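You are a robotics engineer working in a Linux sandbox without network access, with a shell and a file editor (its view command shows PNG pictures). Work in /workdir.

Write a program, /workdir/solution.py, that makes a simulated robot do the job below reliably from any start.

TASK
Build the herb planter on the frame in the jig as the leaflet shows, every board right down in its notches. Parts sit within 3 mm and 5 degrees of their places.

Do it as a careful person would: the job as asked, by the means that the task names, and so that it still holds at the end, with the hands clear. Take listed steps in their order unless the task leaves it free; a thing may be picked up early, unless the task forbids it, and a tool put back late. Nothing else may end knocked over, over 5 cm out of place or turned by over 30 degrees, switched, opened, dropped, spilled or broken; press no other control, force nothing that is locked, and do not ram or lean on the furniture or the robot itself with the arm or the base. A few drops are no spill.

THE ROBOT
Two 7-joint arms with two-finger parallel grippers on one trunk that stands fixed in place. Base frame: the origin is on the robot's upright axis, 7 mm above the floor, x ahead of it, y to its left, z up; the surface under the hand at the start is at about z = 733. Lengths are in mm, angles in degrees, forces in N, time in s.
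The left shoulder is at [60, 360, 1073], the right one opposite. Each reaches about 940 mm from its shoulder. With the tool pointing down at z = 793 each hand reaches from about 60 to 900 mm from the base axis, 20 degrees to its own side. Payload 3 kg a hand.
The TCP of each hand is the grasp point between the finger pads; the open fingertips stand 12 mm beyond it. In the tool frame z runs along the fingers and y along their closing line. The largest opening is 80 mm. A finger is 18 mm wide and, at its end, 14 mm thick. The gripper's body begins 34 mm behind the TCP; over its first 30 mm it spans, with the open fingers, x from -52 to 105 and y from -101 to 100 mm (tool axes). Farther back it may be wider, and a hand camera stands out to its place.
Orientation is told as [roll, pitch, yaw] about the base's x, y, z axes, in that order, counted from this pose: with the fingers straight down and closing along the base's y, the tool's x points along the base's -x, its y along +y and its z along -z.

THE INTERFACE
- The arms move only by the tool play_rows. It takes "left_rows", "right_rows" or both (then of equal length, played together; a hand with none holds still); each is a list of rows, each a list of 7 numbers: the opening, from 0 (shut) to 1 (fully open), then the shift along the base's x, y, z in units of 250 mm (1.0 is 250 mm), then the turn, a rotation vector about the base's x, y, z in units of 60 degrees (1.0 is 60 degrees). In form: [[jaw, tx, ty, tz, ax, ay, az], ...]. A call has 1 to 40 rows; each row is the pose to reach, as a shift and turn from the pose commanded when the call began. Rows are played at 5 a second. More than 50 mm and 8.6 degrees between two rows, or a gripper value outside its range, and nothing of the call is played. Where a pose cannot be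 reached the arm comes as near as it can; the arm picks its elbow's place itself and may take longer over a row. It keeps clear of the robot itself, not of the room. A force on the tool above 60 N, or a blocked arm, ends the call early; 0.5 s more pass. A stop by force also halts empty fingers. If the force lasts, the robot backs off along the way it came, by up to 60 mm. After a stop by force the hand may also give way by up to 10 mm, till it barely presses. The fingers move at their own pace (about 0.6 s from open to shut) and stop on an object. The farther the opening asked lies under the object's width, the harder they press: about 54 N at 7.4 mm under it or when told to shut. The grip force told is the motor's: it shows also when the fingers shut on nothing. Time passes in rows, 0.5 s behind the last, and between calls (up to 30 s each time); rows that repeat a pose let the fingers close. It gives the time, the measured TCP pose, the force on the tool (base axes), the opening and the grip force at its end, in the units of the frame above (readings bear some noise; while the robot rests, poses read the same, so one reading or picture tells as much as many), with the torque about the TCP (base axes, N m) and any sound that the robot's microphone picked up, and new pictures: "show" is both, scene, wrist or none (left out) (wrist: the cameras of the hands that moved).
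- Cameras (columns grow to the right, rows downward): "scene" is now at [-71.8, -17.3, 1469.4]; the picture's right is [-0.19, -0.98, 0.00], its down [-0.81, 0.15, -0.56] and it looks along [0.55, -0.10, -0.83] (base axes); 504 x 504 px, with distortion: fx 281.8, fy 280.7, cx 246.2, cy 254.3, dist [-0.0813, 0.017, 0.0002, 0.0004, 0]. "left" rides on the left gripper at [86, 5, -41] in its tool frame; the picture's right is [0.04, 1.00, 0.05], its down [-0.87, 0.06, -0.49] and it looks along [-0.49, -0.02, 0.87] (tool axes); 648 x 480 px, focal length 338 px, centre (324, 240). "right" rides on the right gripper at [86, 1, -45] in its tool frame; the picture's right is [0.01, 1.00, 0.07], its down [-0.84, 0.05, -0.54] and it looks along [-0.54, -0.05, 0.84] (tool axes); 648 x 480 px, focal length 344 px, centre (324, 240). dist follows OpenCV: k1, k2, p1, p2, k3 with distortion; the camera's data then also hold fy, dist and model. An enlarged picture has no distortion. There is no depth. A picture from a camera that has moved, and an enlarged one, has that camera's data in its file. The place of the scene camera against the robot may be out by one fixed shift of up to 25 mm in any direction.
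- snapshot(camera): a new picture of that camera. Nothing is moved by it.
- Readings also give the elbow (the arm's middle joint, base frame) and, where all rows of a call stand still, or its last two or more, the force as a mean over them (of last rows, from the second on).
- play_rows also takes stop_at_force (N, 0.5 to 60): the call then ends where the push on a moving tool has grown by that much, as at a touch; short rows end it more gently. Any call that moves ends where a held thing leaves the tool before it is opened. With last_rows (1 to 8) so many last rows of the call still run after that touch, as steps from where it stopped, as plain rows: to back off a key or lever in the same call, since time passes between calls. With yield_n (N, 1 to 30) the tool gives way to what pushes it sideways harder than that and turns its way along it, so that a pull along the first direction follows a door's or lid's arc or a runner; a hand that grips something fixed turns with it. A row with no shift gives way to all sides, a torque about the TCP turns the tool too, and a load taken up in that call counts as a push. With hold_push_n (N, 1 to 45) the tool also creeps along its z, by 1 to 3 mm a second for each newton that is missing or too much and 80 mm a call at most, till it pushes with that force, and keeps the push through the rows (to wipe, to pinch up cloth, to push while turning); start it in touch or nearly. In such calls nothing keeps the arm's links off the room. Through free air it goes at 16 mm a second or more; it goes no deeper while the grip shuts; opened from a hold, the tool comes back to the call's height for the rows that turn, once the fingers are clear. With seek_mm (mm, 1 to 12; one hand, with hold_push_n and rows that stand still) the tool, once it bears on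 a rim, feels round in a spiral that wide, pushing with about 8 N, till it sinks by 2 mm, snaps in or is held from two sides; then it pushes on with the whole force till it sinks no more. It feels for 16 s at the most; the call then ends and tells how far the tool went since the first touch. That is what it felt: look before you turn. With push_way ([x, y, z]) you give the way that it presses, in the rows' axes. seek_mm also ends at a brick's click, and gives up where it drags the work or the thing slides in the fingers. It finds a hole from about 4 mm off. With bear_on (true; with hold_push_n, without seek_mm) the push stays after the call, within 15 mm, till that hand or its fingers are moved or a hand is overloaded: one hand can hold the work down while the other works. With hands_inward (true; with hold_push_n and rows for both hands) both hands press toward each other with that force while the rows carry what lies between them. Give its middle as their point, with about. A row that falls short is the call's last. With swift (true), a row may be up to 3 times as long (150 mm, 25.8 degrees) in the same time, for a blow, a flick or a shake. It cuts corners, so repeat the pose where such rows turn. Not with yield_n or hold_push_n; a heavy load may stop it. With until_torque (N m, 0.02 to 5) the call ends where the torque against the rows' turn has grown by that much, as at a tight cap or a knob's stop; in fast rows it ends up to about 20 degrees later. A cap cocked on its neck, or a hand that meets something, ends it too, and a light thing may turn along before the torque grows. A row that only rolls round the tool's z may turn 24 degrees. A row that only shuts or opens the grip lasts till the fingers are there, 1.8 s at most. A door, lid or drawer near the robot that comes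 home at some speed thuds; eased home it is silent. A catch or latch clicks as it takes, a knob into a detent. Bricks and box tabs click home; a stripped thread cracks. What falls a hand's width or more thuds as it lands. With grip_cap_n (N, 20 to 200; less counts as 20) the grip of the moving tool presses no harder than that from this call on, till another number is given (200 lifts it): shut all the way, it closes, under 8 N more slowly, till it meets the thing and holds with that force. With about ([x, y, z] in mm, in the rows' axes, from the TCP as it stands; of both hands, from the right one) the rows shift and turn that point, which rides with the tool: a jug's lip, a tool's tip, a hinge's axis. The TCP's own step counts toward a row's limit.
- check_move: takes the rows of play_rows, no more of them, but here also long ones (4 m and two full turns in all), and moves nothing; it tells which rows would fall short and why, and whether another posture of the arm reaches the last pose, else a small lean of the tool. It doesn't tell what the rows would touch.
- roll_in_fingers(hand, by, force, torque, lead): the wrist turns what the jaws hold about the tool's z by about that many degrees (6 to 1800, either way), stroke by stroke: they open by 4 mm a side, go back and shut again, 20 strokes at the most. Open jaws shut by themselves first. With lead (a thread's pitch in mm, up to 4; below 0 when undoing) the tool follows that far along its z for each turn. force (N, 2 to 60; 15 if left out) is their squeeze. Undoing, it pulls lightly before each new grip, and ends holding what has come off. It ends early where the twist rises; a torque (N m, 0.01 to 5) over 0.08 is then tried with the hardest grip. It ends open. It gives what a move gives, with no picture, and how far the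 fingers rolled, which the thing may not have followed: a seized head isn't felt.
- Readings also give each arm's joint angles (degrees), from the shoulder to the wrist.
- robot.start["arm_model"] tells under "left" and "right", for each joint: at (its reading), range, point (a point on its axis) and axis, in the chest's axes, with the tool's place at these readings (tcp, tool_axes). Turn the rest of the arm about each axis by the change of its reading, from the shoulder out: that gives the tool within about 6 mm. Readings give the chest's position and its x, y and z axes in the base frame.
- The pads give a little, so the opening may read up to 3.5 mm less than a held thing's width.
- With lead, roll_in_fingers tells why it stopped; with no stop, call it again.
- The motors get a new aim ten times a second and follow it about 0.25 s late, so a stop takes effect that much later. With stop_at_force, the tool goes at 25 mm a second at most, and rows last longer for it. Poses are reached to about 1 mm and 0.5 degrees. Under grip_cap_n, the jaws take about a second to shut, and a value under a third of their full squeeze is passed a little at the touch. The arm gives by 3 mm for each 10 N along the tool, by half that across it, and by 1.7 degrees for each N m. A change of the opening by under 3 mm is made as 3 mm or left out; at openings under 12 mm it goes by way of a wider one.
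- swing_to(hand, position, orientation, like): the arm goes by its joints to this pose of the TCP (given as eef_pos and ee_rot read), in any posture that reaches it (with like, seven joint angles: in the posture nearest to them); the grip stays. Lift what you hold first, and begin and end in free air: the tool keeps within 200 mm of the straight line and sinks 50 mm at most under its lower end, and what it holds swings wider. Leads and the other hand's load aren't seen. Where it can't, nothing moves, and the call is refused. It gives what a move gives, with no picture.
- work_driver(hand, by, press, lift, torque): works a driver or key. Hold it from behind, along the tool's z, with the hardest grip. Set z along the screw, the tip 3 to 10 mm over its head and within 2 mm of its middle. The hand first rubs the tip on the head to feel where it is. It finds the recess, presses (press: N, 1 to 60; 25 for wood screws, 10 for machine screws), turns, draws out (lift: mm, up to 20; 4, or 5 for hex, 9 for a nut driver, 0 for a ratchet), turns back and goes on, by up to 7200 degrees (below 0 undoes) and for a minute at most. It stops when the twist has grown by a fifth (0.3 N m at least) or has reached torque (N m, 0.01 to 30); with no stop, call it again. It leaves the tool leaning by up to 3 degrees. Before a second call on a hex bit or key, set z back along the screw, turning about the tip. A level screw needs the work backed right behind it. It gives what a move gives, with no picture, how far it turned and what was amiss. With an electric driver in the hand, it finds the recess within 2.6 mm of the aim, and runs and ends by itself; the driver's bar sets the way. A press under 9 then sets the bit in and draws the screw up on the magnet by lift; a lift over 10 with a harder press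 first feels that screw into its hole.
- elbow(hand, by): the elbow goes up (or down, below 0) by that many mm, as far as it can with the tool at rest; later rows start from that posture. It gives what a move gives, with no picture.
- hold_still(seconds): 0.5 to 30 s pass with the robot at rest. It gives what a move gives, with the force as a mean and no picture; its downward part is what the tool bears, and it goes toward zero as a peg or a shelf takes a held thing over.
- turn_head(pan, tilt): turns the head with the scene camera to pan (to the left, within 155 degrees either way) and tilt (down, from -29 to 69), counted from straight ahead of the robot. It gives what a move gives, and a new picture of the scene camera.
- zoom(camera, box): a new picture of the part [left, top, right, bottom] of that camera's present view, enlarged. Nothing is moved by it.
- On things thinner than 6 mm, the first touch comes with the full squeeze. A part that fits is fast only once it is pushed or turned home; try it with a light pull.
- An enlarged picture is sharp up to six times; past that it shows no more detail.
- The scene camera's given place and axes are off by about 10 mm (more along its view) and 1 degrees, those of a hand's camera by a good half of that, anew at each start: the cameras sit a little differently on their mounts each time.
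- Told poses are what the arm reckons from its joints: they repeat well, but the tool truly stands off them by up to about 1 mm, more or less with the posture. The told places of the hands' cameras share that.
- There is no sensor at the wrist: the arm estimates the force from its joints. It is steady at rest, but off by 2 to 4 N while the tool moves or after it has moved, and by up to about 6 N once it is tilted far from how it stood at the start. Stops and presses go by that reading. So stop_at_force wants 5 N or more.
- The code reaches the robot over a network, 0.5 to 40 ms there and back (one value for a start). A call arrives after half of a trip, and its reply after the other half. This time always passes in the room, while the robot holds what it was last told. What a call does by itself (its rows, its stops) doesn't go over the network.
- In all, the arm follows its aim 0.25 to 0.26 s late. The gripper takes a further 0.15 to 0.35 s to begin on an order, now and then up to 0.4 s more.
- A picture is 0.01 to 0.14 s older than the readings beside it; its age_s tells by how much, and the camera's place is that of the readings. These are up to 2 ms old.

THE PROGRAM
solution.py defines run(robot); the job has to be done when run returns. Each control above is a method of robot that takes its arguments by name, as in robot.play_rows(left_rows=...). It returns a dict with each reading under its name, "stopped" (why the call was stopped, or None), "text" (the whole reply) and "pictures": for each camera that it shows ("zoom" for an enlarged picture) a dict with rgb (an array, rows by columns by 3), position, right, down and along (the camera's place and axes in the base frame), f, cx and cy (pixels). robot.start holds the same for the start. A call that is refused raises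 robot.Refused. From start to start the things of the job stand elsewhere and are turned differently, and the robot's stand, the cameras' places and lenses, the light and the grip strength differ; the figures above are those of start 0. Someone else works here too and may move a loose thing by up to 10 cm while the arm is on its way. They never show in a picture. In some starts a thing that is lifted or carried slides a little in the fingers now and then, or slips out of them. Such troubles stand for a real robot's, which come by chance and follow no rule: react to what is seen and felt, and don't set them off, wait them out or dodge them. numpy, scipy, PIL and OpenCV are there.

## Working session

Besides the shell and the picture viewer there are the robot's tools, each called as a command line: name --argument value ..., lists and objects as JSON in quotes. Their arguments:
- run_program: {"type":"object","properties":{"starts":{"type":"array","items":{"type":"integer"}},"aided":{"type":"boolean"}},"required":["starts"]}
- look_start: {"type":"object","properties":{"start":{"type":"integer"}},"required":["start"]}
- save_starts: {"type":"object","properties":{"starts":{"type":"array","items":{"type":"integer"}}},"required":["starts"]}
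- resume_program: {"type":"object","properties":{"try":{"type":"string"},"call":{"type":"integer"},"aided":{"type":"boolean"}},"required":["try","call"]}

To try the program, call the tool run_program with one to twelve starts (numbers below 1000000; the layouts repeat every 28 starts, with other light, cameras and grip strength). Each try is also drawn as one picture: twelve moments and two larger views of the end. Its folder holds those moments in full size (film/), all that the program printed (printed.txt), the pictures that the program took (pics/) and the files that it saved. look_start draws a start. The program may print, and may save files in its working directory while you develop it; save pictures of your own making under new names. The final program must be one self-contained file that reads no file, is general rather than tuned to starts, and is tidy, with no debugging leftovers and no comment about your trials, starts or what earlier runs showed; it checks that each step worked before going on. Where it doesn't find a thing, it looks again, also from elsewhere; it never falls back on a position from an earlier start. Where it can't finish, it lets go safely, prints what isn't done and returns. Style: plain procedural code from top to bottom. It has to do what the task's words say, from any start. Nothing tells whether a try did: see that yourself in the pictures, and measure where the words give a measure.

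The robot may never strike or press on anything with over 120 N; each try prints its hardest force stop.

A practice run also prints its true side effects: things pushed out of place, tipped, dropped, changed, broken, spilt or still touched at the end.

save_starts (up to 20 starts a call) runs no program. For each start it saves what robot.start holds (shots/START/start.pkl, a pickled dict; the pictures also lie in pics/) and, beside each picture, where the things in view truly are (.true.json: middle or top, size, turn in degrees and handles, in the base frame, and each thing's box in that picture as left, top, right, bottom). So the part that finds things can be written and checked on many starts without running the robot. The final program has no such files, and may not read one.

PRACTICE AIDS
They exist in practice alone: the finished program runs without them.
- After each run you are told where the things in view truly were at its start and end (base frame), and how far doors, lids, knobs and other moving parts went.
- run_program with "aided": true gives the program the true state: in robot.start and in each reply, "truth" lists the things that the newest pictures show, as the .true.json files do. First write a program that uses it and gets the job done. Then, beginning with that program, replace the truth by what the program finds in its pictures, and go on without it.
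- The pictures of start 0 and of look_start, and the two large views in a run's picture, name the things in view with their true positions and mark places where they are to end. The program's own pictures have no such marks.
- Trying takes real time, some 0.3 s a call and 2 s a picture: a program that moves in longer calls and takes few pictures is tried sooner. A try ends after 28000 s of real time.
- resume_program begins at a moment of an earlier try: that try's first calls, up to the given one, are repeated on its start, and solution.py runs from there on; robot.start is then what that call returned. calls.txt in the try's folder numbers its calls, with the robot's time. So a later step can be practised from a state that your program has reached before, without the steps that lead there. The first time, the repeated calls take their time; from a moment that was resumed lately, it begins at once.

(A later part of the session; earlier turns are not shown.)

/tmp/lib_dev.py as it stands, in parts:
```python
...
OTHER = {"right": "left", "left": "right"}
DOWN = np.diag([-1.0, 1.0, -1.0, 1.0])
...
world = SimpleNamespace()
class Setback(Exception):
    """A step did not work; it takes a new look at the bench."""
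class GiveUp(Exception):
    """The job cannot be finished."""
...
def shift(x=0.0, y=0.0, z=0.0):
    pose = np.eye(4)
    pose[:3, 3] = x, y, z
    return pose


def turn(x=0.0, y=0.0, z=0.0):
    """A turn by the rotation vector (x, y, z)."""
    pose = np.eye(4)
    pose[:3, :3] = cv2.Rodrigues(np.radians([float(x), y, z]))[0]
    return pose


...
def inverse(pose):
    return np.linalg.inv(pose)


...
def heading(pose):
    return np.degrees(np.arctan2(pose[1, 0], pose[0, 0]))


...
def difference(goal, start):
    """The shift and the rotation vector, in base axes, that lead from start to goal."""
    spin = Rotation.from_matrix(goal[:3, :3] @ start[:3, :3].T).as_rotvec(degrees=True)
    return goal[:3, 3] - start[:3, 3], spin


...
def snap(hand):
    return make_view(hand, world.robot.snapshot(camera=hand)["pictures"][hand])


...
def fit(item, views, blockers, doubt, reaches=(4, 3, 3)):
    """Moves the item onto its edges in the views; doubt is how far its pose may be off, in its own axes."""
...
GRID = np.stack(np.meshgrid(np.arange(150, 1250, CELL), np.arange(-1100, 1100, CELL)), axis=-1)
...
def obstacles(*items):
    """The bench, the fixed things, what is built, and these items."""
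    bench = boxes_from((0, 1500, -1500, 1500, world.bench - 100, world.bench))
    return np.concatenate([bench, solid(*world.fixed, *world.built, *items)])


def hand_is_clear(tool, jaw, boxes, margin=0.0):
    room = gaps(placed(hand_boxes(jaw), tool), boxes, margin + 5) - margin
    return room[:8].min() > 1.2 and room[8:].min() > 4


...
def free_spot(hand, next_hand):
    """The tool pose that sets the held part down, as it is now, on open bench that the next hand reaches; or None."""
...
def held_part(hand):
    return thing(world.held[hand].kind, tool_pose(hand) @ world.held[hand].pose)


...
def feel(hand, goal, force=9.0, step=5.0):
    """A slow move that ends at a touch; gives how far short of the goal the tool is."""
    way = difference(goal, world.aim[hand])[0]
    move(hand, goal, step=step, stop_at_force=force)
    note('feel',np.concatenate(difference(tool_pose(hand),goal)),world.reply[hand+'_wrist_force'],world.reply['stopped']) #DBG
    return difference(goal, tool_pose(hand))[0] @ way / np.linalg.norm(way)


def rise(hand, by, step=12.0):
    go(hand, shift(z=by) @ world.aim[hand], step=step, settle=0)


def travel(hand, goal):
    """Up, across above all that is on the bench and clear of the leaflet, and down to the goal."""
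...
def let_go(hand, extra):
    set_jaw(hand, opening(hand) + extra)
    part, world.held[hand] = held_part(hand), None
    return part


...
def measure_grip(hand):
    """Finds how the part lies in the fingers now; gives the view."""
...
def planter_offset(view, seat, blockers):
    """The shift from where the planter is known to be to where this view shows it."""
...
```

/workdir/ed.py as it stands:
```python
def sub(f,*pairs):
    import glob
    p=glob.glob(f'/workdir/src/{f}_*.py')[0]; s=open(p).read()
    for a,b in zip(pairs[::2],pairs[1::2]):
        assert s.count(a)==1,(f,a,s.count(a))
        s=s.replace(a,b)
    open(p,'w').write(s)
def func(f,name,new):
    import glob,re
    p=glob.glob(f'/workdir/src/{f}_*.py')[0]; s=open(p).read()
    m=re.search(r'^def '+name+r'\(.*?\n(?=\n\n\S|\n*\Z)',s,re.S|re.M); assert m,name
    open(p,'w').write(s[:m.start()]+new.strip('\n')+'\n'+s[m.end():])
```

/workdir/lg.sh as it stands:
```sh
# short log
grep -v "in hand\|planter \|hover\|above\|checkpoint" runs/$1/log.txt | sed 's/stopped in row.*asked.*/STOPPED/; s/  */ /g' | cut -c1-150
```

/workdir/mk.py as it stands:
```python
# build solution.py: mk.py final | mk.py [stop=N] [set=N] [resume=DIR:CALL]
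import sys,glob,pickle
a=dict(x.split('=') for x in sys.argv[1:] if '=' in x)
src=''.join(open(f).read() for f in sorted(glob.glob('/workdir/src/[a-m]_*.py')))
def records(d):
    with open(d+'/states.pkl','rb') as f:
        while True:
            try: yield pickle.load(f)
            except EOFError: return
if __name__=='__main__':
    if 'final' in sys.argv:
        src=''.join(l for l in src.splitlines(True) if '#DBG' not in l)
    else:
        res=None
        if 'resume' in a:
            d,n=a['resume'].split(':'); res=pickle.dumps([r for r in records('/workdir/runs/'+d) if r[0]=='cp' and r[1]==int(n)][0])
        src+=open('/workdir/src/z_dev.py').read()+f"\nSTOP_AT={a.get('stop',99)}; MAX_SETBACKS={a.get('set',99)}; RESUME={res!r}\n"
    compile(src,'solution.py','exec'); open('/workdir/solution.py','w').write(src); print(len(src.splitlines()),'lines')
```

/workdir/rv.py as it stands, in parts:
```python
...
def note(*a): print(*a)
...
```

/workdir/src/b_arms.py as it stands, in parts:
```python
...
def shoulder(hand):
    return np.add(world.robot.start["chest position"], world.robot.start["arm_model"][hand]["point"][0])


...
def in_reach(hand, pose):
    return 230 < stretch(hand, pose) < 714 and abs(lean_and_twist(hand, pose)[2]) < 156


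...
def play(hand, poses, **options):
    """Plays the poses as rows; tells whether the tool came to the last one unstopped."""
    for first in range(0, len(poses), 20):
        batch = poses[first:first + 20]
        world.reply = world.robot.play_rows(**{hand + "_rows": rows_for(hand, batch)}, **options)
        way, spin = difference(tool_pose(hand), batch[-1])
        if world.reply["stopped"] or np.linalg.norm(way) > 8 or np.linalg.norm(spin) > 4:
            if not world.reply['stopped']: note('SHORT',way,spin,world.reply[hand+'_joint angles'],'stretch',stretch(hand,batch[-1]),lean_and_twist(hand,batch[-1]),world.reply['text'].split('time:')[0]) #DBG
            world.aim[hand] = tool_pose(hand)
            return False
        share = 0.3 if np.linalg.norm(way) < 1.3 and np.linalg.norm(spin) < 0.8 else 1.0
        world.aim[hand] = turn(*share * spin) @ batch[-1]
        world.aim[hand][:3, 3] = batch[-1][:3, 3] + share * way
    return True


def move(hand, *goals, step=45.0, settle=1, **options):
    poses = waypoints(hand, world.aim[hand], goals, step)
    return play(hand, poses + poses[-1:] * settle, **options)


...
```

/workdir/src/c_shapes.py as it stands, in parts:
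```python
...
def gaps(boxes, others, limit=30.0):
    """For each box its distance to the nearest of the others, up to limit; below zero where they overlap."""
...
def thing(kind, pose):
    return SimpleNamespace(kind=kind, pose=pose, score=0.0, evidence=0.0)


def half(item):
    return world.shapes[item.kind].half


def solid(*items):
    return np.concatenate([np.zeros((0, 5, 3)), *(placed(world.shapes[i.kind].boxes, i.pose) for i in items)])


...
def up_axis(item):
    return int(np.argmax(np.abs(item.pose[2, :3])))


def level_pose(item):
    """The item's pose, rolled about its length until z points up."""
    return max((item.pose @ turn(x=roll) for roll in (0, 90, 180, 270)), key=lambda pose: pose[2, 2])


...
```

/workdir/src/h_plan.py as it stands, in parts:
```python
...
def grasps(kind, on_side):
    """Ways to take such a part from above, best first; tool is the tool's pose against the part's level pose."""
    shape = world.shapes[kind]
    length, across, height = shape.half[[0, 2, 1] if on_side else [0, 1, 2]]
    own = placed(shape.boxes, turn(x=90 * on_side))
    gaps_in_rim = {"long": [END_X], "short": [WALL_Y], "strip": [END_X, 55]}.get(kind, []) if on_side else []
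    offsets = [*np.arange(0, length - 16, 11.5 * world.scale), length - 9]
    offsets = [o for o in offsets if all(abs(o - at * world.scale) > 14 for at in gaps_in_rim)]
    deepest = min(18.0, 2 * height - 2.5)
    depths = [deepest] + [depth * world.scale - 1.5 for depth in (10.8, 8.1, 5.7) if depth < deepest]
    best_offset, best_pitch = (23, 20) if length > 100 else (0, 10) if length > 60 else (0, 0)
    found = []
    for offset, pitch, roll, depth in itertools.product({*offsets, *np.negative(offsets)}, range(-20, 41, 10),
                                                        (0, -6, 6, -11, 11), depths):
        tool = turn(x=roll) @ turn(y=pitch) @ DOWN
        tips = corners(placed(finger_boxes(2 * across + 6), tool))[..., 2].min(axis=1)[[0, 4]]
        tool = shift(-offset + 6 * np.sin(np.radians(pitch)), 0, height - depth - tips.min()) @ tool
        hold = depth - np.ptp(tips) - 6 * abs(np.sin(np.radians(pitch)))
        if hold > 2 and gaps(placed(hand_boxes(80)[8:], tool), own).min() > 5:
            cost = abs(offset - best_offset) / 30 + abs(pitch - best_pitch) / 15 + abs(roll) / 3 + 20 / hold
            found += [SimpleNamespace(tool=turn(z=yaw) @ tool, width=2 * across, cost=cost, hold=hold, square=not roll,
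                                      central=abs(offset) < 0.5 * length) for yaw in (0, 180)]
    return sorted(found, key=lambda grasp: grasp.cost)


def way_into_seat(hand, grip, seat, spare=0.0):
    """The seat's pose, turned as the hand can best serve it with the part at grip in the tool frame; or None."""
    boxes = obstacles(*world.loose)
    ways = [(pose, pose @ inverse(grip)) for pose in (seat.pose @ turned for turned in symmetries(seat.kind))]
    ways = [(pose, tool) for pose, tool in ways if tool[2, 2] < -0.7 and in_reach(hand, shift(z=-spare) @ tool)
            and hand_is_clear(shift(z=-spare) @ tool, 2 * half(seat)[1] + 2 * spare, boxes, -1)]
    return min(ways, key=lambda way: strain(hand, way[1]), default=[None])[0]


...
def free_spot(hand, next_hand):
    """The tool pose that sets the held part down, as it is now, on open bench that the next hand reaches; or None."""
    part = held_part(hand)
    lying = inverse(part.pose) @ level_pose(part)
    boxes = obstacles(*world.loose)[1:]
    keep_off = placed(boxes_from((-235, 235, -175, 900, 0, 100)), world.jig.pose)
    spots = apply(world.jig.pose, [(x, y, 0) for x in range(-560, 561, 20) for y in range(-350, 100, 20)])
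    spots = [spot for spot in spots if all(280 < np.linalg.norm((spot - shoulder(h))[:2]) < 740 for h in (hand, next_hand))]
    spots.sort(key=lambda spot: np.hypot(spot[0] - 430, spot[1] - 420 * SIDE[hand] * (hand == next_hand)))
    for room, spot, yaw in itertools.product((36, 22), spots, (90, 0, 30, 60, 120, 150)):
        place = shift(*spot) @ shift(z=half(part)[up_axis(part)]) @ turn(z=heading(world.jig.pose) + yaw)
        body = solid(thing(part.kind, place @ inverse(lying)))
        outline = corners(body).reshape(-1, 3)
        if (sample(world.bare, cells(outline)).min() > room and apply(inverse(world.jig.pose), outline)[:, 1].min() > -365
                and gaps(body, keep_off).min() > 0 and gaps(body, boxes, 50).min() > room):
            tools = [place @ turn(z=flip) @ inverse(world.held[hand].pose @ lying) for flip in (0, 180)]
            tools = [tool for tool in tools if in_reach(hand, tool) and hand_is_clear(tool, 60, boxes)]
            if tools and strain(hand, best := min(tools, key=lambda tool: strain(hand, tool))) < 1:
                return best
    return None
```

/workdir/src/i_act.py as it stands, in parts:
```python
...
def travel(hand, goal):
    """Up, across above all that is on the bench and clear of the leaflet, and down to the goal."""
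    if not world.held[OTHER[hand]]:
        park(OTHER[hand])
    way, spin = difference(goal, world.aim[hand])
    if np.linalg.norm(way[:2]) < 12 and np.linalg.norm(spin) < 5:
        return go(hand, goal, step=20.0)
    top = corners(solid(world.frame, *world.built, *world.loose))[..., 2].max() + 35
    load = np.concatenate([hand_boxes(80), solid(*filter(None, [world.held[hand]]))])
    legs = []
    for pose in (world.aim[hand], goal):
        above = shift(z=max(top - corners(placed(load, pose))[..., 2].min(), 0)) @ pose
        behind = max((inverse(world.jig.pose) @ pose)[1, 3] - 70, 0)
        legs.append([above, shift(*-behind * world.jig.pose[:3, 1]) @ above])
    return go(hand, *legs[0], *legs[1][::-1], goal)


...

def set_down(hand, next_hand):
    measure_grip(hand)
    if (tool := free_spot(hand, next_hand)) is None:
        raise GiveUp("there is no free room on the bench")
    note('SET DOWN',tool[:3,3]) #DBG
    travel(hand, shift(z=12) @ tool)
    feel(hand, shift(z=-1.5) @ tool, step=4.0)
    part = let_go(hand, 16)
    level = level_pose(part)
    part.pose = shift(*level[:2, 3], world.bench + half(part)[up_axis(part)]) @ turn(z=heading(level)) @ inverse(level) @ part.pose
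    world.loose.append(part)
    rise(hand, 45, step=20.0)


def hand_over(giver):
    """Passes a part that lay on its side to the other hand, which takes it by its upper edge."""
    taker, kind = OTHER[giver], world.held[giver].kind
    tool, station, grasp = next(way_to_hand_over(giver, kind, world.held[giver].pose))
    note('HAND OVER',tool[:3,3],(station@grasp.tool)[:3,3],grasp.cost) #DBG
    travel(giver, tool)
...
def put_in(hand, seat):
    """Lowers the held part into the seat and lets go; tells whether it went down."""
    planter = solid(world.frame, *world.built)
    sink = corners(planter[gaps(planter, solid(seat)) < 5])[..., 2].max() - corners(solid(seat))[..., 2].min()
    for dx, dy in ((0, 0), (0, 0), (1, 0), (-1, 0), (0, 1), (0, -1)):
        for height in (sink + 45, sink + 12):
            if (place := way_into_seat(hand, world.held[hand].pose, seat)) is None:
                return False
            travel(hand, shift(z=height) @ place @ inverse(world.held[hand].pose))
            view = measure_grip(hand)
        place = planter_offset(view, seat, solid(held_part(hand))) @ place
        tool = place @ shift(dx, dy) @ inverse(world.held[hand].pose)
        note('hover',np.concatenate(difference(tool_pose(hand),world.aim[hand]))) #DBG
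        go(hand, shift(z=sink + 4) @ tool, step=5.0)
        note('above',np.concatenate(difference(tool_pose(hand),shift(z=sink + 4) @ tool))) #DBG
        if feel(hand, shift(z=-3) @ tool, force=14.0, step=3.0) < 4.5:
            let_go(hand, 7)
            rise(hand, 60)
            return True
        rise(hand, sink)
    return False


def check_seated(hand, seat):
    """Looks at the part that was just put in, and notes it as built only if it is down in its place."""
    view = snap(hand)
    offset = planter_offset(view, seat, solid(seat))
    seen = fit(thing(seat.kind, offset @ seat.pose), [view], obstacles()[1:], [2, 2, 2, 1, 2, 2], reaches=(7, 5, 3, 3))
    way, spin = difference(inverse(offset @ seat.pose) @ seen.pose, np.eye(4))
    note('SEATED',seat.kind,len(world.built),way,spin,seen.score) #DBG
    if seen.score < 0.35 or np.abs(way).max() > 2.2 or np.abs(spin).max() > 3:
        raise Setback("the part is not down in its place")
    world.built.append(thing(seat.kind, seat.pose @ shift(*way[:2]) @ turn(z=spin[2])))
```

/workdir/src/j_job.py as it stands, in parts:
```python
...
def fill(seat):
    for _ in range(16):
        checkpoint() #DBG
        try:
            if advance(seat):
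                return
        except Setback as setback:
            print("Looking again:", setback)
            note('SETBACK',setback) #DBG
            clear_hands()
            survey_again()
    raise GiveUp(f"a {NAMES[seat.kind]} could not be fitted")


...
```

```bash
cd /workdir && python - <<'E'
from ed import *
sub('b',"""    for first in range(0, len(poses), 20):
        batch = poses[first:first + 20]""","""    size = 40 if options else 16
    for first in range(0, len(poses), size):
        batch = poses[first:first + size]""",
"""share * way
    return True""","""share * way
        if len(poses) > 7 and not options and abs(world.reply[hand + "_joint angles"][2]) > 15:
            world.reply = world.robot.elbow(hand=hand, by=150)      # long moves let the elbow wander aside
    return True""")
sub('h',"(10.8, 8.1, 5.7)","(10.8, 7.3, 5.7)",
"""    part = held_part(hand)
    lying""","""    part = thing(world.held[hand].kind, DOWN @ world.held[hand].pose)
    lying""","sets the held part down, as it is now, on open","sets the held part down on open",
"    boxes = obstacles(*world.loose)[1:]\n    keep_off","    boxes = obstacles(*world.loose)\n    keep_off","gaps(body, boxes, 50)","gaps(body, boxes[1:], 50)",
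"in_reach(hand, tool) and hand_is_clear(tool, 60, boxes)]","tool[2, 2] < -0.5 and in_reach(hand, tool) and hand_is_clear(tool, 60, boxes, -3)]")
sub('i',"""    if not world.held[OTHER[hand]]:
        park""","""    if not hand_is_clear(goal, world.jaw[hand], obstacles(*world.loose), -1):
        raise Setback("there is no room for the hand")
    if not world.held[OTHER[hand]]:
        park""","step=3.0) < 4.5:","step=3.0) < 3 + min(4, sink / 2):")
func('i','set_down','''
def set_down(hand, next_hand):
    """Sets the held part down on open bench, trying another spot if something is in the way."""
    for _ in range(3):
        measure_grip(hand)
        if (tool := free_spot(hand, next_hand)) is None:
            break
        note('SET DOWN',tool[:3,3]) #DBG
        travel(hand, shift(z=55) @ tool)
        if feel(hand, shift(z=-2) @ tool) < 9:
            part = let_go(hand, 16)
            level = level_pose(part)
            foot = shift(*level[:2, 3], world.bench + half(part)[up_axis(part)]) @ turn(z=heading(level))
            world.loose.append(thing(part.kind, foot @ inverse(level) @ part.pose))
            return rise(hand, 45, step=20.0)
        world.bare[np.linalg.norm(GRID - tool[:2, 3], axis=2) < 60] = 0
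        rise(hand, 45)
    raise GiveUp("there is no free room on the bench")
''')
func('i','check_seated','''
def check_seated(hand, seat):
    """Looks at the part just put in, from above and from the side; tells whether it is down in its place."""
    views = [snap(hand)]
    aside = 85 * seat.pose[:3, 1] * np.sign(seat.pose[:3, 1] @ (shoulder(hand) - seat.pose[:3, 3]))
    move(hand, shift(*aside) @ world.aim[hand])
    views.append(snap(hand))
    for view in views:
        back = inverse(planter_offset(view, seat, solid(seat)))
        view.told, view.tool = back @ view.told, back @ view.tool
    seen = fit(thing(seat.kind, seat.pose), views, obstacles()[1:], [2, 2, 2, 1, 2, 2], reaches=(7, 5, 3, 3))
    way, spin = difference(inverse(seat.pose) @ seen.pose, np.eye(4))
    note('SEATED',seat.kind,len(world.built),way,spin,seen.score) #DBG
    if seen.score < 0.35 or np.abs(way).max() > 2.5 or np.abs(spin).max() > 3:
        raise Setback("the part is not down in its place")
    world.built.append(thing(seat.kind, seat.pose @ shift(*way[:2]) @ turn(z=spin[2])))
''')
sub('j',"for _ in range(16):","for _ in range(10):")
sub('i',"""        rise(hand, sink)
    return False""","""        rise(hand, sink)
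    raise Setback("the part does not go down")""","(0, 0), (0, 0), (1, 0), (-1, 0), (0, 1), (0, -1)","(0, 0), (0, 0), (1.2, 0.6), (-1.2, -0.6)")
E
sed -i 's/@functools.cache\ndef finger_boxes/XX/' src/c_shapes.py; python mk.py set=1
```

```text
1412 lines
```

run_program --starts '[0,1,2,3,4,18]' --aided true

```text
start 0: the program ran to its end; ended at 212 s after 133 calls; force stops 1, the hardest at 60 N; side effects: none; picture: runs/015_start0/film.png
truly, at the start (base frame, mm): floor slat middle [843.0, -562.0, 741.0], turned -6.0 degrees; floor slat middle [803.0, -471.0, 741.0], turned -100.0 degrees; floor slat middle [589.0, -722.0, 741.0], turned -35.0 degrees; long notched board middle [516.0, -618.0, 754.0], turned 177.0 degrees; long notched board middle [658.0, 30.0, 754.0], turned -12.0 degrees; short notched board middle [639.0, -377.0, 740.0], turned -9.0 degrees; short notched board middle [600.0, -431.0, 754.0], turned -13.0 degrees; long notched board middle [668.0, 69.0, 754.0], turned -7.0 degrees; long notched board middle [622.0, 119.0, 754.0], turned -6.0 degrees; short notched board middle [442.0, -440.0, 740.0], turned 75.0 degrees; short notched board middle [565.0, -496.0, 754.0], turned -3.0 degrees; long notched board middle [660.0, -15.0, 754.0], turned -5.0 degrees; long notched board middle [603.0, 267.0, 754.0], turned -167.0 degrees; short notched board middle [632.0, -576.0, 754.0], turned -10.0 degrees; short notched board middle [346.0, -146.0, 754.0], turned 74.0 degrees; dowelled strip middle [717.0, 173.0, 751.0], turned 163.0 degrees
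truly, at the end (base frame, mm): floor slat middle [843.0, -562.0, 741.0], turned -6.0 degrees; floor slat middle [663.0, -426.0, 749.0], turned 166.0 degrees; floor slat middle [589.0, -722.0, 741.0], turned -35.0 degrees; long notched board middle [516.0, -618.0, 754.0], turned 177.0 degrees; long notched board middle [658.0, 30.0, 754.0], turned -12.0 degrees; short notched board middle [640.0, -378.0, 740.0], turned -10.0 degrees; short notched board middle [597.0, -440.0, 754.0], turned -18.0 degrees; long notched board middle [668.0, 69.0, 754.0], turned -7.0 degrees; long notched board middle [622.0, 119.0, 754.0], turned -6.0 degrees; short notched board middle [442.0, -440.0, 740.0], turned 75.0 degrees; short notched board middle [565.0, -496.0, 754.0], turned -3.0 degrees; long notched board middle [660.0, -15.0, 754.0], turned -5.0 degrees; long notched board middle [603.0, 267.0, 754.0], turned -167.0 degrees; short notched board middle [632.0, -576.0, 754.0], turned -10.0 degrees; short notched board middle [346.0, -146.0, 754.0], turned 74.0 degrees; dowelled strip middle [717.0, 173.0, 751.0], turned 163.0 degrees

start 1: the program ran to its end; ended at 190 s after 121 calls; force stops 0; side effects: none; picture: runs/015_start1/film.png
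truly, at the start (base frame, mm): floor slat middle [799.0, -443.0, 739.0], turned -6.0 degrees; floor slat middle [799.0, -589.0, 739.0], turned -146.0 degrees; floor slat middle [582.0, -744.0, 739.0], turned -50.0 degrees; long notched board middle [589.0, -32.0, 752.0], turned 6.0 degrees; long notched board middle [596.0, -578.0, 752.0], turned -171.0 degrees; short notched board middle [573.0, 129.0, 752.0], turned 177.0 degrees; short notched board middle [629.0, -413.0, 752.0], turned 9.0 degrees; long notched board middle [653.0, 173.0, 752.0], turned 178.0 degrees; long notched board middle [629.0, -361.0, 752.0], turned 177.0 degrees; short notched board middle [620.0, -463.0, 752.0], turned 7.0 degrees; short notched board middle [538.0, -520.0, 738.0], turned 1.0 degrees; long notched board middle [400.0, -398.0, 752.0], turned -107.0 degrees; long notched board middle [388.0, -170.0, 752.0], turned -166.0 degrees; short notched board middle [656.0, 13.0, 752.0], turned -170.0 degrees; short notched board middle [648.0, 88.0, 752.0], turned 174.0 degrees; dowelled strip middle [590.0, -625.0, 749.0], turned -169.0 degrees
truly, at the end (base frame, mm): floor slat middle [799.0, -443.0, 739.0], turned -6.0 degrees; floor slat middle [799.0, -589.0, 739.0], turned -146.0 degrees; floor slat middle [582.0, -744.0, 739.0], turned -50.0 degrees; long notched board middle [589.0, -32.0, 752.0], turned 6.0 degrees; long notched board middle [596.0, -578.0, 752.0], turned -171.0 degrees; short notched board middle [573.0, 129.0, 752.0], turned 177.0 degrees; short notched board middle [629.0, -413.0, 752.0], turned 9.0 degrees; long notched board middle [653.0, 173.0, 752.0], turned 178.0 degrees; long notched board middle [629.0, -361.0, 752.0], turned 177.0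 degrees; short notched board middle [620.0, -463.0, 752.0], turned 7.0 degrees; short notched board middle [538.0, -520.0, 738.0], turned 1.0 degrees; long notched board middle [400.0, -398.0, 752.0], turned -107.0 degrees; long notched board middle [388.0, -170.0, 752.0], turned -166.0 degrees; short notched board middle [656.0, 13.0, 752.0], turned -170.0 degrees; short notched board middle [648.0, 88.0, 752.0], turned 174.0 degrees; dowelled strip middle [590.0, -625.0, 749.0], turned -169.0 degrees

start 2: the program ran to its end; ended at 186 s after 121 calls; force stops 0; side effects: none; picture: runs/015_start2/film.png
truly, at the start (base frame, mm): floor slat middle [804.0, -421.0, 744.0], turned -118.0 degrees; floor slat middle [909.0, -483.0, 744.0], turned 115.0 degrees; floor slat middle [807.0, -558.0, 744.0], turned 50.0 degrees; long notched board middle [709.0, -43.0, 756.0], turned -1.0 degrees; long notched board middle [729.0, 11.0, 756.0], turned -8.0 degrees; short notched board middle [674.0, -423.0, 756.0], turned 3.0 degrees; short notched board middle [643.0, -474.0, 756.0], turned 16.0 degrees; long notched board middle [470.0, -349.0, 756.0], turned 40.0 degrees; long notched board middle [691.0, 101.0, 756.0], turned 14.0 degrees; short notched board middle [661.0, -514.0, 756.0], turned 5.0 degrees; short notched board middle [651.0, -549.0, 756.0], turned 3.0 degrees; long notched board middle [559.0, -605.0, 756.0], turned 3.0 degrees; long notched board middle [699.0, 263.0, 743.0], turned -173.0 degrees; short notched board middle [742.0, 182.0, 756.0], turned 5.0 degrees; short notched board middle [755.0, -694.0, 743.0], turned 57.0 degrees; dowelled strip middle [486.0, 26.0, 753.0], turned -79.0 degrees
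truly, at the end (base frame, mm): floor slat middle [804.0, -420.0, 744.0], turned -118.0 degrees; floor slat middle [848.0, -481.0, 744.0], turned 124.0 degrees; floor slat middle [807.0, -558.0, 744.0], turned 50.0 degrees; long notched board middle [709.0, -43.0, 756.0], turned -1.0 degrees; long notched board middle [729.0, 11.0, 756.0], turned -8.0 degrees; short notched board middle [674.0, -423.0, 756.0], turned 3.0 degrees; short notched board middle [643.0, -474.0, 756.0], turned 16.0 degrees; long notched board middle [470.0, -349.0, 756.0], turned 40.0 degrees; long notched board middle [691.0, 101.0, 756.0], turned 14.0 degrees; short notched board middle [661.0, -514.0, 756.0], turned 5.0 degrees; short notched board middle [651.0, -549.0, 756.0], turned 3.0 degrees; long notched board middle [559.0, -605.0, 756.0], turned 3.0 degrees; long notched board middle [699.0, 263.0, 743.0], turned -173.0 degrees; short notched board middle [742.0, 182.0, 756.0], turned 5.0 degrees; short notched board middle [755.0, -694.0, 743.0], turned 57.0 degrees; dowelled strip middle [486.0, 26.0, 753.0], turned -79.0 degrees

start 3: the program ran to its end; ended at 208 s after 134 calls; force stops 0; side effects: none; picture: runs/015_start3/film.png
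truly, at the start (base frame, mm): floor slat middle [903.0, -361.0, 742.0], turned 89.0 degrees; floor slat middle [845.0, -493.0, 742.0], turned 58.0 degrees; floor slat middle [665.0, -648.0, 742.0], turned -112.0 degrees; long notched board middle [649.0, -496.0, 753.0], turned -174.0 degrees; long notched board middle [768.0, 123.0, 753.0], turned -9.0 degrees; short notched board middle [608.0, -317.0, 753.0], turned 7.0 degrees; short notched board middle [631.0, -270.0, 753.0], turned -3.0 degrees; long notched board middle [524.0, -152.0, 753.0], turned 93.0 degrees; long notched board middle [665.0, 210.0, 753.0], turned -2.0 degrees; short notched board middle [548.0, -370.0, 753.0], turned 13.0 degrees; short notched board middle [774.0, -372.0, 753.0], turned 21.0 degrees; long notched board middle [614.0, 45.0, 753.0], turned -170.0 degrees; long notched board middle [584.0, 305.0, 741.0], turned 6.0 degrees; short notched board middle [557.0, -451.0, 753.0], turned 8.0 degrees; short notched board middle [654.0, 84.0, 753.0], turned -172.0 degrees; dowelled strip middle [670.0, 264.0, 751.0], turned -176.0 degrees
truly, at the end (base frame, mm): floor slat middle [871.0, -308.0, 742.0], turned 89.0 degrees; floor slat middle [845.0, -493.0, 742.0], turned 58.0 degrees; floor slat middle [665.0, -648.0, 742.0], turned -112.0 degrees; long notched board middle [649.0, -496.0, 753.0], turned -174.0 degrees; long notched board middle [768.0, 123.0, 753.0], turned -9.0 degrees; short notched board middle [608.0, -317.0, 753.0], turned 7.0 degrees; short notched board middle [631.0, -270.0, 753.0], turned -3.0 degrees; long notched board middle [524.0, -152.0, 753.0], turned 93.0 degrees; long notched board middle [665.0, 210.0, 753.0], turned -2.0 degrees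; short notched board middle [548.0, -370.0, 753.0], turned 13.0 degrees; short notched board middle [774.0, -372.0, 753.0], turned 21.0 degrees; long notched board middle [614.0, 45.0, 753.0], turned -170.0 degrees; long notched board middle [584.0, 305.0, 741.0], turned 6.0 degrees; short notched board middle [557.0, -451.0, 753.0], turned 8.0 degrees; short notched board middle [654.0, 84.0, 753.0], turned -172.0 degrees; dowelled strip middle [670.0, 264.0, 751.0], turned -176.0 degrees

start 4: the program ran to its end; ended at 639 s after 485 calls; force stops 0; side effects: pl long5 is still touched; picture: runs/015_start4/film.png
truly, at the start (base frame, mm): floor slat middle [858.0, -385.0, 755.0], turned 36.0 degrees; floor slat middle [777.0, -501.0, 755.0], turned -111.0 degrees; floor slat middle [860.0, -667.0, 755.0], turned -45.0 degrees; long notched board middle [761.0, 0.0, 766.0], turned -13.0 degrees; long notched board middle [599.0, -435.0, 766.0], turned -17.0 degrees; short notched board middle [486.0, -219.0, 766.0], turned 123.0 degrees; short notched board middle [645.0, -401.0, 766.0], turned -7.0 degrees; long notched board middle [785.0, 81.0, 766.0], turned -13.0 degrees; long notched board middle [757.0, 137.0, 754.0], turned 162.0 degrees; short notched board middle [769.0, 42.0, 766.0], turned -16.0 degrees; short notched board middle [612.0, -486.0, 766.0], turned -11.0 degrees; long notched board middle [825.0, 178.0, 754.0], turned 167.0 degrees; long notched board middle [911.0, 309.0, 754.0], turned 111.0 degrees; short notched board middle [628.0, -548.0, 754.0], turned -11.0 degrees; short notched board middle [692.0, -712.0, 754.0], turned 1.0 degrees; dowelled strip middle [551.0, -25.0, 764.0], turned -177.0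 degrees
truly, at the end (base frame, mm): floor slat middle [727.0, -128.0, 775.0], turned -10.0 degrees; floor slat middle [718.0, -185.0, 775.0], turned 170.0 degrees; floor slat middle [707.0, -242.0, 775.0], turned -9.0 degrees; long notched board middle [769.0, -195.0, 775.0], turned -100.0 degrees; long notched board middle [664.0, -176.0, 775.0], turned 80.0 degrees; short notched board middle [732.0, -95.0, 795.0], turned 170.0 degrees; short notched board middle [701.0, -276.0, 795.0], turned -10.0 degrees; long notched board middle [769.0, -195.0, 814.0], turned -100.0 degrees; long notched board middle [769.0, -196.0, 853.0], turned -100.0 degrees; short notched board middle [701.0, -276.0, 833.0], turned 170.0 degrees; short notched board middle [733.0, -96.0, 833.0], turned 170.0 degrees; long notched board middle [462.0, -268.0, 928.0], turned -60.0 degrees; long notched board middle [664.0, -176.0, 814.0], turned 80.0 degrees; short notched board middle [628.0, -548.0, 754.0], turned -11.0 degrees; short notched board middle [692.0, -712.0, 754.0], turned 1.0 degrees; dowelled strip middle [551.0, -25.0, 764.0], turned -177.0 degrees

start 18: the program ran to its end; ended at 849 s after 604 calls; force stops 0; side effects: none; picture: runs/015_start18/film.png
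truly, at the start (base frame, mm): floor slat middle [804.0, -287.0, 753.0], turned 85.0 degrees; floor slat middle [939.0, -378.0, 753.0], turned 14.0 degrees; floor slat middle [773.0, -483.0, 753.0], turned 134.0 degrees; long notched board middle [753.0, 68.0, 752.0], turned 3.0 degrees; long notched board middle [611.0, 127.0, 752.0], turned -174.0 degrees; short notched board middle [674.0, -285.0, 764.0], turned -13.0 degrees; short notched board middle [621.0, -339.0, 764.0], turned 0.0 degrees; long notched board middle [630.0, -375.0, 764.0], turned -4.0 degrees; long notched board middle [693.0, 220.0, 764.0], turned 5.0 degrees; short notched board middle [632.0, 177.0, 764.0], turned 1.0 degrees; short notched board middle [400.0, -81.0, 764.0], turned -77.0 degrees; long notched board middle [625.0, 271.0, 764.0], turned 1.0 degrees; long notched board middle [781.0, 391.0, 752.0], turned -166.0 degrees; short notched board middle [635.0, -485.0, 764.0], turned -2.0 degrees; short notched board middle [664.0, -583.0, 752.0], turned 120.0 degrees; dowelled strip middle [664.0, -428.0, 761.0], turned 7.0 degrees
truly, at the end (base frame, mm): floor slat middle [672.0, -150.0, 772.0], turned 4.0 degrees; floor slat middle [669.0, -93.0, 772.0], turned -177.0 degrees; long notched board middle [617.0, -96.0, 810.0], turned 93.0 degrees; long notched board middle [720.0, -91.0, 848.0], turned -87.0 degrees; short notched board middle [674.0, -182.0, 791.0], turned 3.0 degrees; short notched board middle [663.0, -4.0, 791.0], turned -177.0 degrees; long notched board middle [720.0, -90.0, 772.0], turned 93.0 degrees; long notched board middle [616.0, -96.0, 772.0], turned 93.0 degrees; short notched board middle [663.0, -4.0, 829.0], turned -177.0 degrees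; short notched board middle [674.0, -183.0, 829.0], turned -177.0 degrees; long notched board middle [720.0, -90.0, 810.0], turned -86.0 degrees; long notched board middle [617.0, -97.0, 848.0], turned -87.0 degrees; short notched board middle [674.0, -183.0, 867.0], turned 3.0 degrees; short notched board middle [663.0, -4.0, 867.0], turned 3.0 degrees; dowelled strip middle [616.0, -96.0, 883.0], turned 93.0 degrees; dowelled strip middle [721.0, -90.0, 883.0], turned -87.0 degrees
```

```bash
cd /workdir && for s in 0 1 2 3; do echo == $s; cat runs/015_start$s/log.txt | grep -v checkpoint | sed 's/np.float64//g; s/  */ /g' | cut -c1-260 | head -14; done; echo == 4;  bash lg.sh 015_start4 | tail -12; head -c 300 runs/015_start4/printed.txt; echo == 18; bash lg.sh 015_start18 | tail -32;  head -c 300 runs/015_start18/printed.txt
```

```text
== 0
 56 73.2 loose [3, 6, 6, 2, 2] [0.7 0.73 0.73]
 56 73.2 SLIDE right cap [ 865.34 -258.88 763.6 ] [ 0.51 -0.39 -0.77] [-35.36 -35.36 0. ]
 59 92.8 confirm cap [-0.51 0.79 -0. 0. -0. 0.17] 0.82 False
 61 96.0 feel [ 0.77 0.69 5. 0.12 -0.22 -0.19] [0.0, -0.6, 8.8] None
 62 98.9 slid [ 1.42 1.24 3. -0.18 -0.36 0.18] [4.8, 0.0, 12.8] None
 63 100.7 SHORT [-2.8 -1.4 -7.8] [ 0.06 0.46 -0.09] [1.7, 51.8, 6.7, 84.3, -71.8, 32.6, -78.5] stretch 613.28 (array([-0.08, 40.4 ]), (57.67090026225932), (84.76589258184418)) 
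 63 100.7 SETBACK the right hand was stopped: out of reach
 110 156.6 loose [3, 6, 6, 2, 2] [0.8 0.81 0.83]
 110 156.6 PICK right cap 2 [ 829.55 -294.49 740.18] grip [-24.28 1.45 13.83] jaw 41.67 cost 8.94 True
 112 171.3 confirm cap [ 0.67 -0.66 0. -0. 0. -0.02] 0.78 False
 114 174.6 feel [ 0.4 -0.49 0.71 -0.02 -0.2 0.15] [0.5, -0.4, 1.6] None
 115 176.4 grip 30.9 31.67 53.7 [1.3, -0.5, 1.8]
 117 177.7 in hand [ 0.66 -0.95 0.1 0.08 0.16 0.33] 0.61
 117 177.7 SET DOWN [ 354.4 -392.63 753.84]
== 1
 54 73.2 loose [3, 6, 6, 2, 2] [0.72 0.74 0.75]
 56 73.2 SLIDE right cap [ 875.23 -208.44 761.28] [ 0.61 -0.21 -0.77] [ -0. -150. 0.]
 59 92.3 confirm cap [ 0.08 -0.06 0. -0. -0. 0.06] 0.79 False
 61 95.8 feel [ 0.19 1.1 6.72 0.01 -0.21 0. ] [-2.3, -2.0, 10.3] None
 62 102.7 slid [ 1.99 1.9 2.9 0.12 -0.57 0.09] [1.8, 0.4, 13.6] None
 63 104.4 SHORT [-2.4 -2.9 -8.7] [ 0.02 0.52 -0.13] [-7.3, 58.9, 6.9, 75.4, -67.8, 15.7, -104.5] stretch 637.66 (array([-0.33, 40.5 ]), (48.906292661001345), (111.64127564762754)) 
 63 104.4 SETBACK the right hand was stopped: out of reach
 110 162.9 loose [3, 6, 6, 2, 2] [0.65 0.72 0.72]
 112 162.9 SLIDE right cap [ 876.84 -358.85 761.27] [ 0.56 -0.32 -0.77] [-7.07 7.07 0. ]
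 115 179.1 confirm cap [-0.29 0.05 0. -0. -0. 0.05] 0.76 False
 117 182.3 feel [ 0.65 0.4 6.83 0.13 -0.08 -0.08] [-5.4, -1.3, 13.4] None
 118 183.5 slid [ 1.72 0.83 3. -0.41 -0.57 0.03] [0.2, -0.4, 15.7] None
 119 185.2 SHORT [ -2.5 -1.5 -10.2] [-0.02 0.59 -0.16] [4.6, 57.5, -6.2, 77.2, -56.2, 18.8, -97.5] stretch 638.12 (array([ 0.08, 40.7 ]), (51.28701508495652), (98.8758945441221)) 
 119 185.2 SETBACK the right hand was stopped: out of reach
== 2
 53 73.3 loose [3, 6, 6, 2, 2] [0.67 0.72 0.73]
 55 73.3 SLIDE right slat [ 907.86 -483.13 767.4 ] [ 0.5 -0.4 -0.77] [-60. 0. 0.]
 58 90.1 confirm slat [ 0.64 0.04 0. -0. -0. -0.11] 0.63 False
 60 93.7 feel [ 0.6 -0.11 5. -0.19 -0.24 0. ] [-3.1, 0.0, 10.6] None
 61 97.0 slid [ 1.7 0.59 2.9 0.18 -0.39 0.12] [5.7, -1.4, 11.0] None
 62 98.7 SHORT [-2.5 -0.6 -7.8] [ 0.25 0.56 -0.03] [-9.6, 54.6, -0.2, 80.5, -64.1, 19.6, -94.2] stretch 625.25 (array([-0.42, 40.2 ]), (41.61030747841508), (99.97266754389841)) 
 62 98.7 SETBACK the right hand was stopped: out of reach
 108 155.4 loose [3, 6, 6, 2, 2] [0.71 0.72 0.72]
 112 155.4 SLIDE right cap [ 917.12 -253.04 767.4 ] [ 0.59 -0.25 -0.77] [-45. -77.94 0. ]
 115 171.4 confirm cap [ 0.84 0.22 0. 0. -0. -0.18] 0.77 False
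 117 174.8 feel [ 1.04 0.32 5.1 0.24 -0.21 0.05] [1.2, -1.0, 7.1] None
 118 179.1 slid [ 0.94 0.96 2.9 -0.01 -0.21 0.06] [4.5, 1.0, 12.3] None
 119 181.0 SHORT [-2.3 -1.4 -8. ] [-0.2 0.52 -0.12] [1.6, 57.2, -1.3, 77.0, -59.1, 16.9, -102.5] stretch 637.14 (array([-0.08, 40.2 ]), (51.79145719772975), (105.14513761364026)) 
 119 181.0 SETBACK the right hand was stopped: out of reach
== 3
 52 69.6 loose [3, 6, 6, 2, 2] [0.56 0.57 0.58]
 55 69.6 SLIDE right cap [ 884.19 -158.28 764.26] [ 0.62 -0.18 -0.77] [ -28.47 -106.25 0. ]
 58 88.0 confirm cap [-0.34 0.52 -0. 0. -0. 0. ] 0.82 False
 60 91.7 feel [ 0.84 0.76 5.14 -0.01 -0.31 -0.06] [-1.6, -3.5, 10.9] None
 61 96.8 slid [ 0.81 2.62 2.6 0.09 -0.23 0.1 ] [-1.9, -0.5, 13.4] None
 62 98.5 SHORT [-1.7 -3.6 -8. ] [-0.05 0.64 -0.09] [1.5, 55.8, 4.4, 79.7, -68.9, 16.8, -98.5] stretch 624.53 (array([-0.17, 40.2 ]), (56.45793740151189), (107.315252269501)) 
 62 98.5 SETBACK the right hand was stopped: out of reach
 108 153.8 loose [3, 6, 6, 2, 2] [0.64 0.67 0.67]
 111 153.8 PICK right cap 2 [ 862.09 -219.37 741.59] grip [19.6 -0. 16.88] jaw 44.87 cost 5.8 True
 114 171.1 confirm cap [-0.26 0.71 0. -0. 0. 0.15] 0.76 False
 116 174.5 feel [-0.22 -0.02 0.15 0.08 -0.11 0.15] [-1.6, -1.2, 2.3] None
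 117 176.3 grip 28.2 28.87 48.8 [-1.6, -1.2, 2.3]
 119 177.6 in hand [ 0.16 0.07 -0.44 0.12 -0.13 -0.03] 0.68
 119 177.6 SET DOWN [ 407.33 -387.26 751.21]
== 4
 set_down(hand, hand)
 ~~~~~~~~^^^^^^^^^^^^
 File "solution.py", line 1156, in set_down
 travel(hand, shift(z=55) @ tool)
 ~~~~~~^^^^^^^^^^^^^^^^^^^^^^^^^^
 File "solution.py", line 1095, in travel
 return go(hand, *legs[0], *legs[1][::-1], goal)
 File "solution.py", line 1064, in go
 raise Setback(f"the {hand} hand was stopped: {world.reply['stopped'] or 'out of reach'}")
<run_path>.Setback: the right hand was stopped: out of reach

 485 638.7 END 12
Looking again: things are not where they were
Looking again: the right hand was stopped: out of reach
CRASH
                                                                                                                                                                                                == 18
 481 678.3 grip 36.0 37.06 53.7 [0.0, -0.4, 0.4]
 482 679.6 HAND OVER [458.96 -6.57 942.56] [505.32 10.53 946.51] 3.36
 490 691.9 seen by taker [ 0.72 0.16 1.46 -0.54 -0. -0.07] 0.68
 492 694.8 feel [ 0.26 0.66 0.74 0.17 -0.16 0.05] [-2.1, -2.1, -0.1] None
 493 696.2 grip 12.4 13.17 54.3 [-0.4, -2.9, 1.4]
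 508 719.9 feel [ 0.25 -0.64 3.35 -0.18 -0.15 0.07] [-0.9, 1.5, 7.1] None
 513 725.8 SEATED short 14 [-0.1 -0.39 -0.31] [-0.52 0.17 -0.11] 0.71
 514 725.8 PICK right strip 2 [ 507.87 -202.71 755.11] grip [-43.27 -0. 5.38] jaw 29.17 cost 3.66 True
 521 736.8 confirm strip [ 0.41 -0.22 0. 0. -0. -0.02] 0.78 False
 523 740.1 feel [ 0.22 0.24 0.42 -0.11 -0.09 0. ] [-0.4, -0.5, -1.4] None
 524 741.4 grip 12.4 13.17 53.4 [-0.5, -0.4, -1.4]
 532 752.8 feel [0.46 0.16 2.79 0.19 0.05 0.17] [0.1, -0.6, 3.3] None
 537 757.2 SEATED strip 15 [-0.32 0.27 -0.39] [-0.41 -0.23 -0.06] 0.75
 537 757.2 PICK right strip 2 [ 662.66 -428.12 755.11] grip [-21.05 0. 0.57] jaw 29.17 cost 1.97 True
 542 764.0 confirm strip [ 0.32 -0.1 0. -0. -0. -0.07] 0.73 False
 544 767.1 feel [ 0.15 -0.72 0.16 0. 0. -0.22] [-1.8, -0.8, 1.0] None
 545 768.4 grip 12.4 13.17 54.3 [-1.9, -1.6, 0.5]
 555 781.4 feel [ 0.29 0.7 4.37 0.42 -0.02 -0. ] [-2.1, -1.2, 9.2] None
 560 786.2 SEATED strip 16 [-0.17 0.18 0.26] [0.56 0.2 0.02] 0.73
 560 786.2 PICK right cap 2 [ 500.33 -465.58 753.51] grip [-21.59 -0. 2.07] jaw 44.22 cost 2.35 True
 563 791.4 confirm cap [ 0.5 -0.8 0. 0. 0. -0.5] 0.77 False
 565 794.5 feel [ 0.2 -0.47 -0.04 0.11 -0.18 -0.27] [0.2, 1.1, -0.3] None
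 566 796.3 grip 27.2 28.22 54.3 [-0.1, 0.7, -0.4]
 574 808.1 feel [1.2 0.64 3.06 0.38 0.19 0.06] [-2.5, -2.1, 5.3] None
 579 812.7 SEATED cap 17 [-0.27 1.21 0.36] [-0.11 0.06 -0.14] 0.78
 579 812.7 PICK right cap 2 [ 451.23 -630.2 753.51] grip [-21.59 0. 2.07] jaw 44.22 cost 2.33 True
 584 819.9 confirm cap [ 0.41 -0.29 0. -0. -0. 0.02] 0.78 False
 586 822.9 feel [ 0.82 0.01 0.76 -0.21 -0.01 -0.04] [-0.9, -0.6, -0.8] None
 587 824.3 grip 27.2 28.22 54.0 [-0.8, -0.5, -0.9]
 597 839.6 feel [ 0.53 0.11 3.79 0.37 -0.13 -0.09] [-3.7, -1.9, 8.9] None
 602 844.6 SEATED cap 18 [-0.09 0.36 0.63] [-0.15 0.2 -0.06] 0.75
 604 848.7 END 19
The planter is built.
                                                                                                                                                                                                                                                                                      
```

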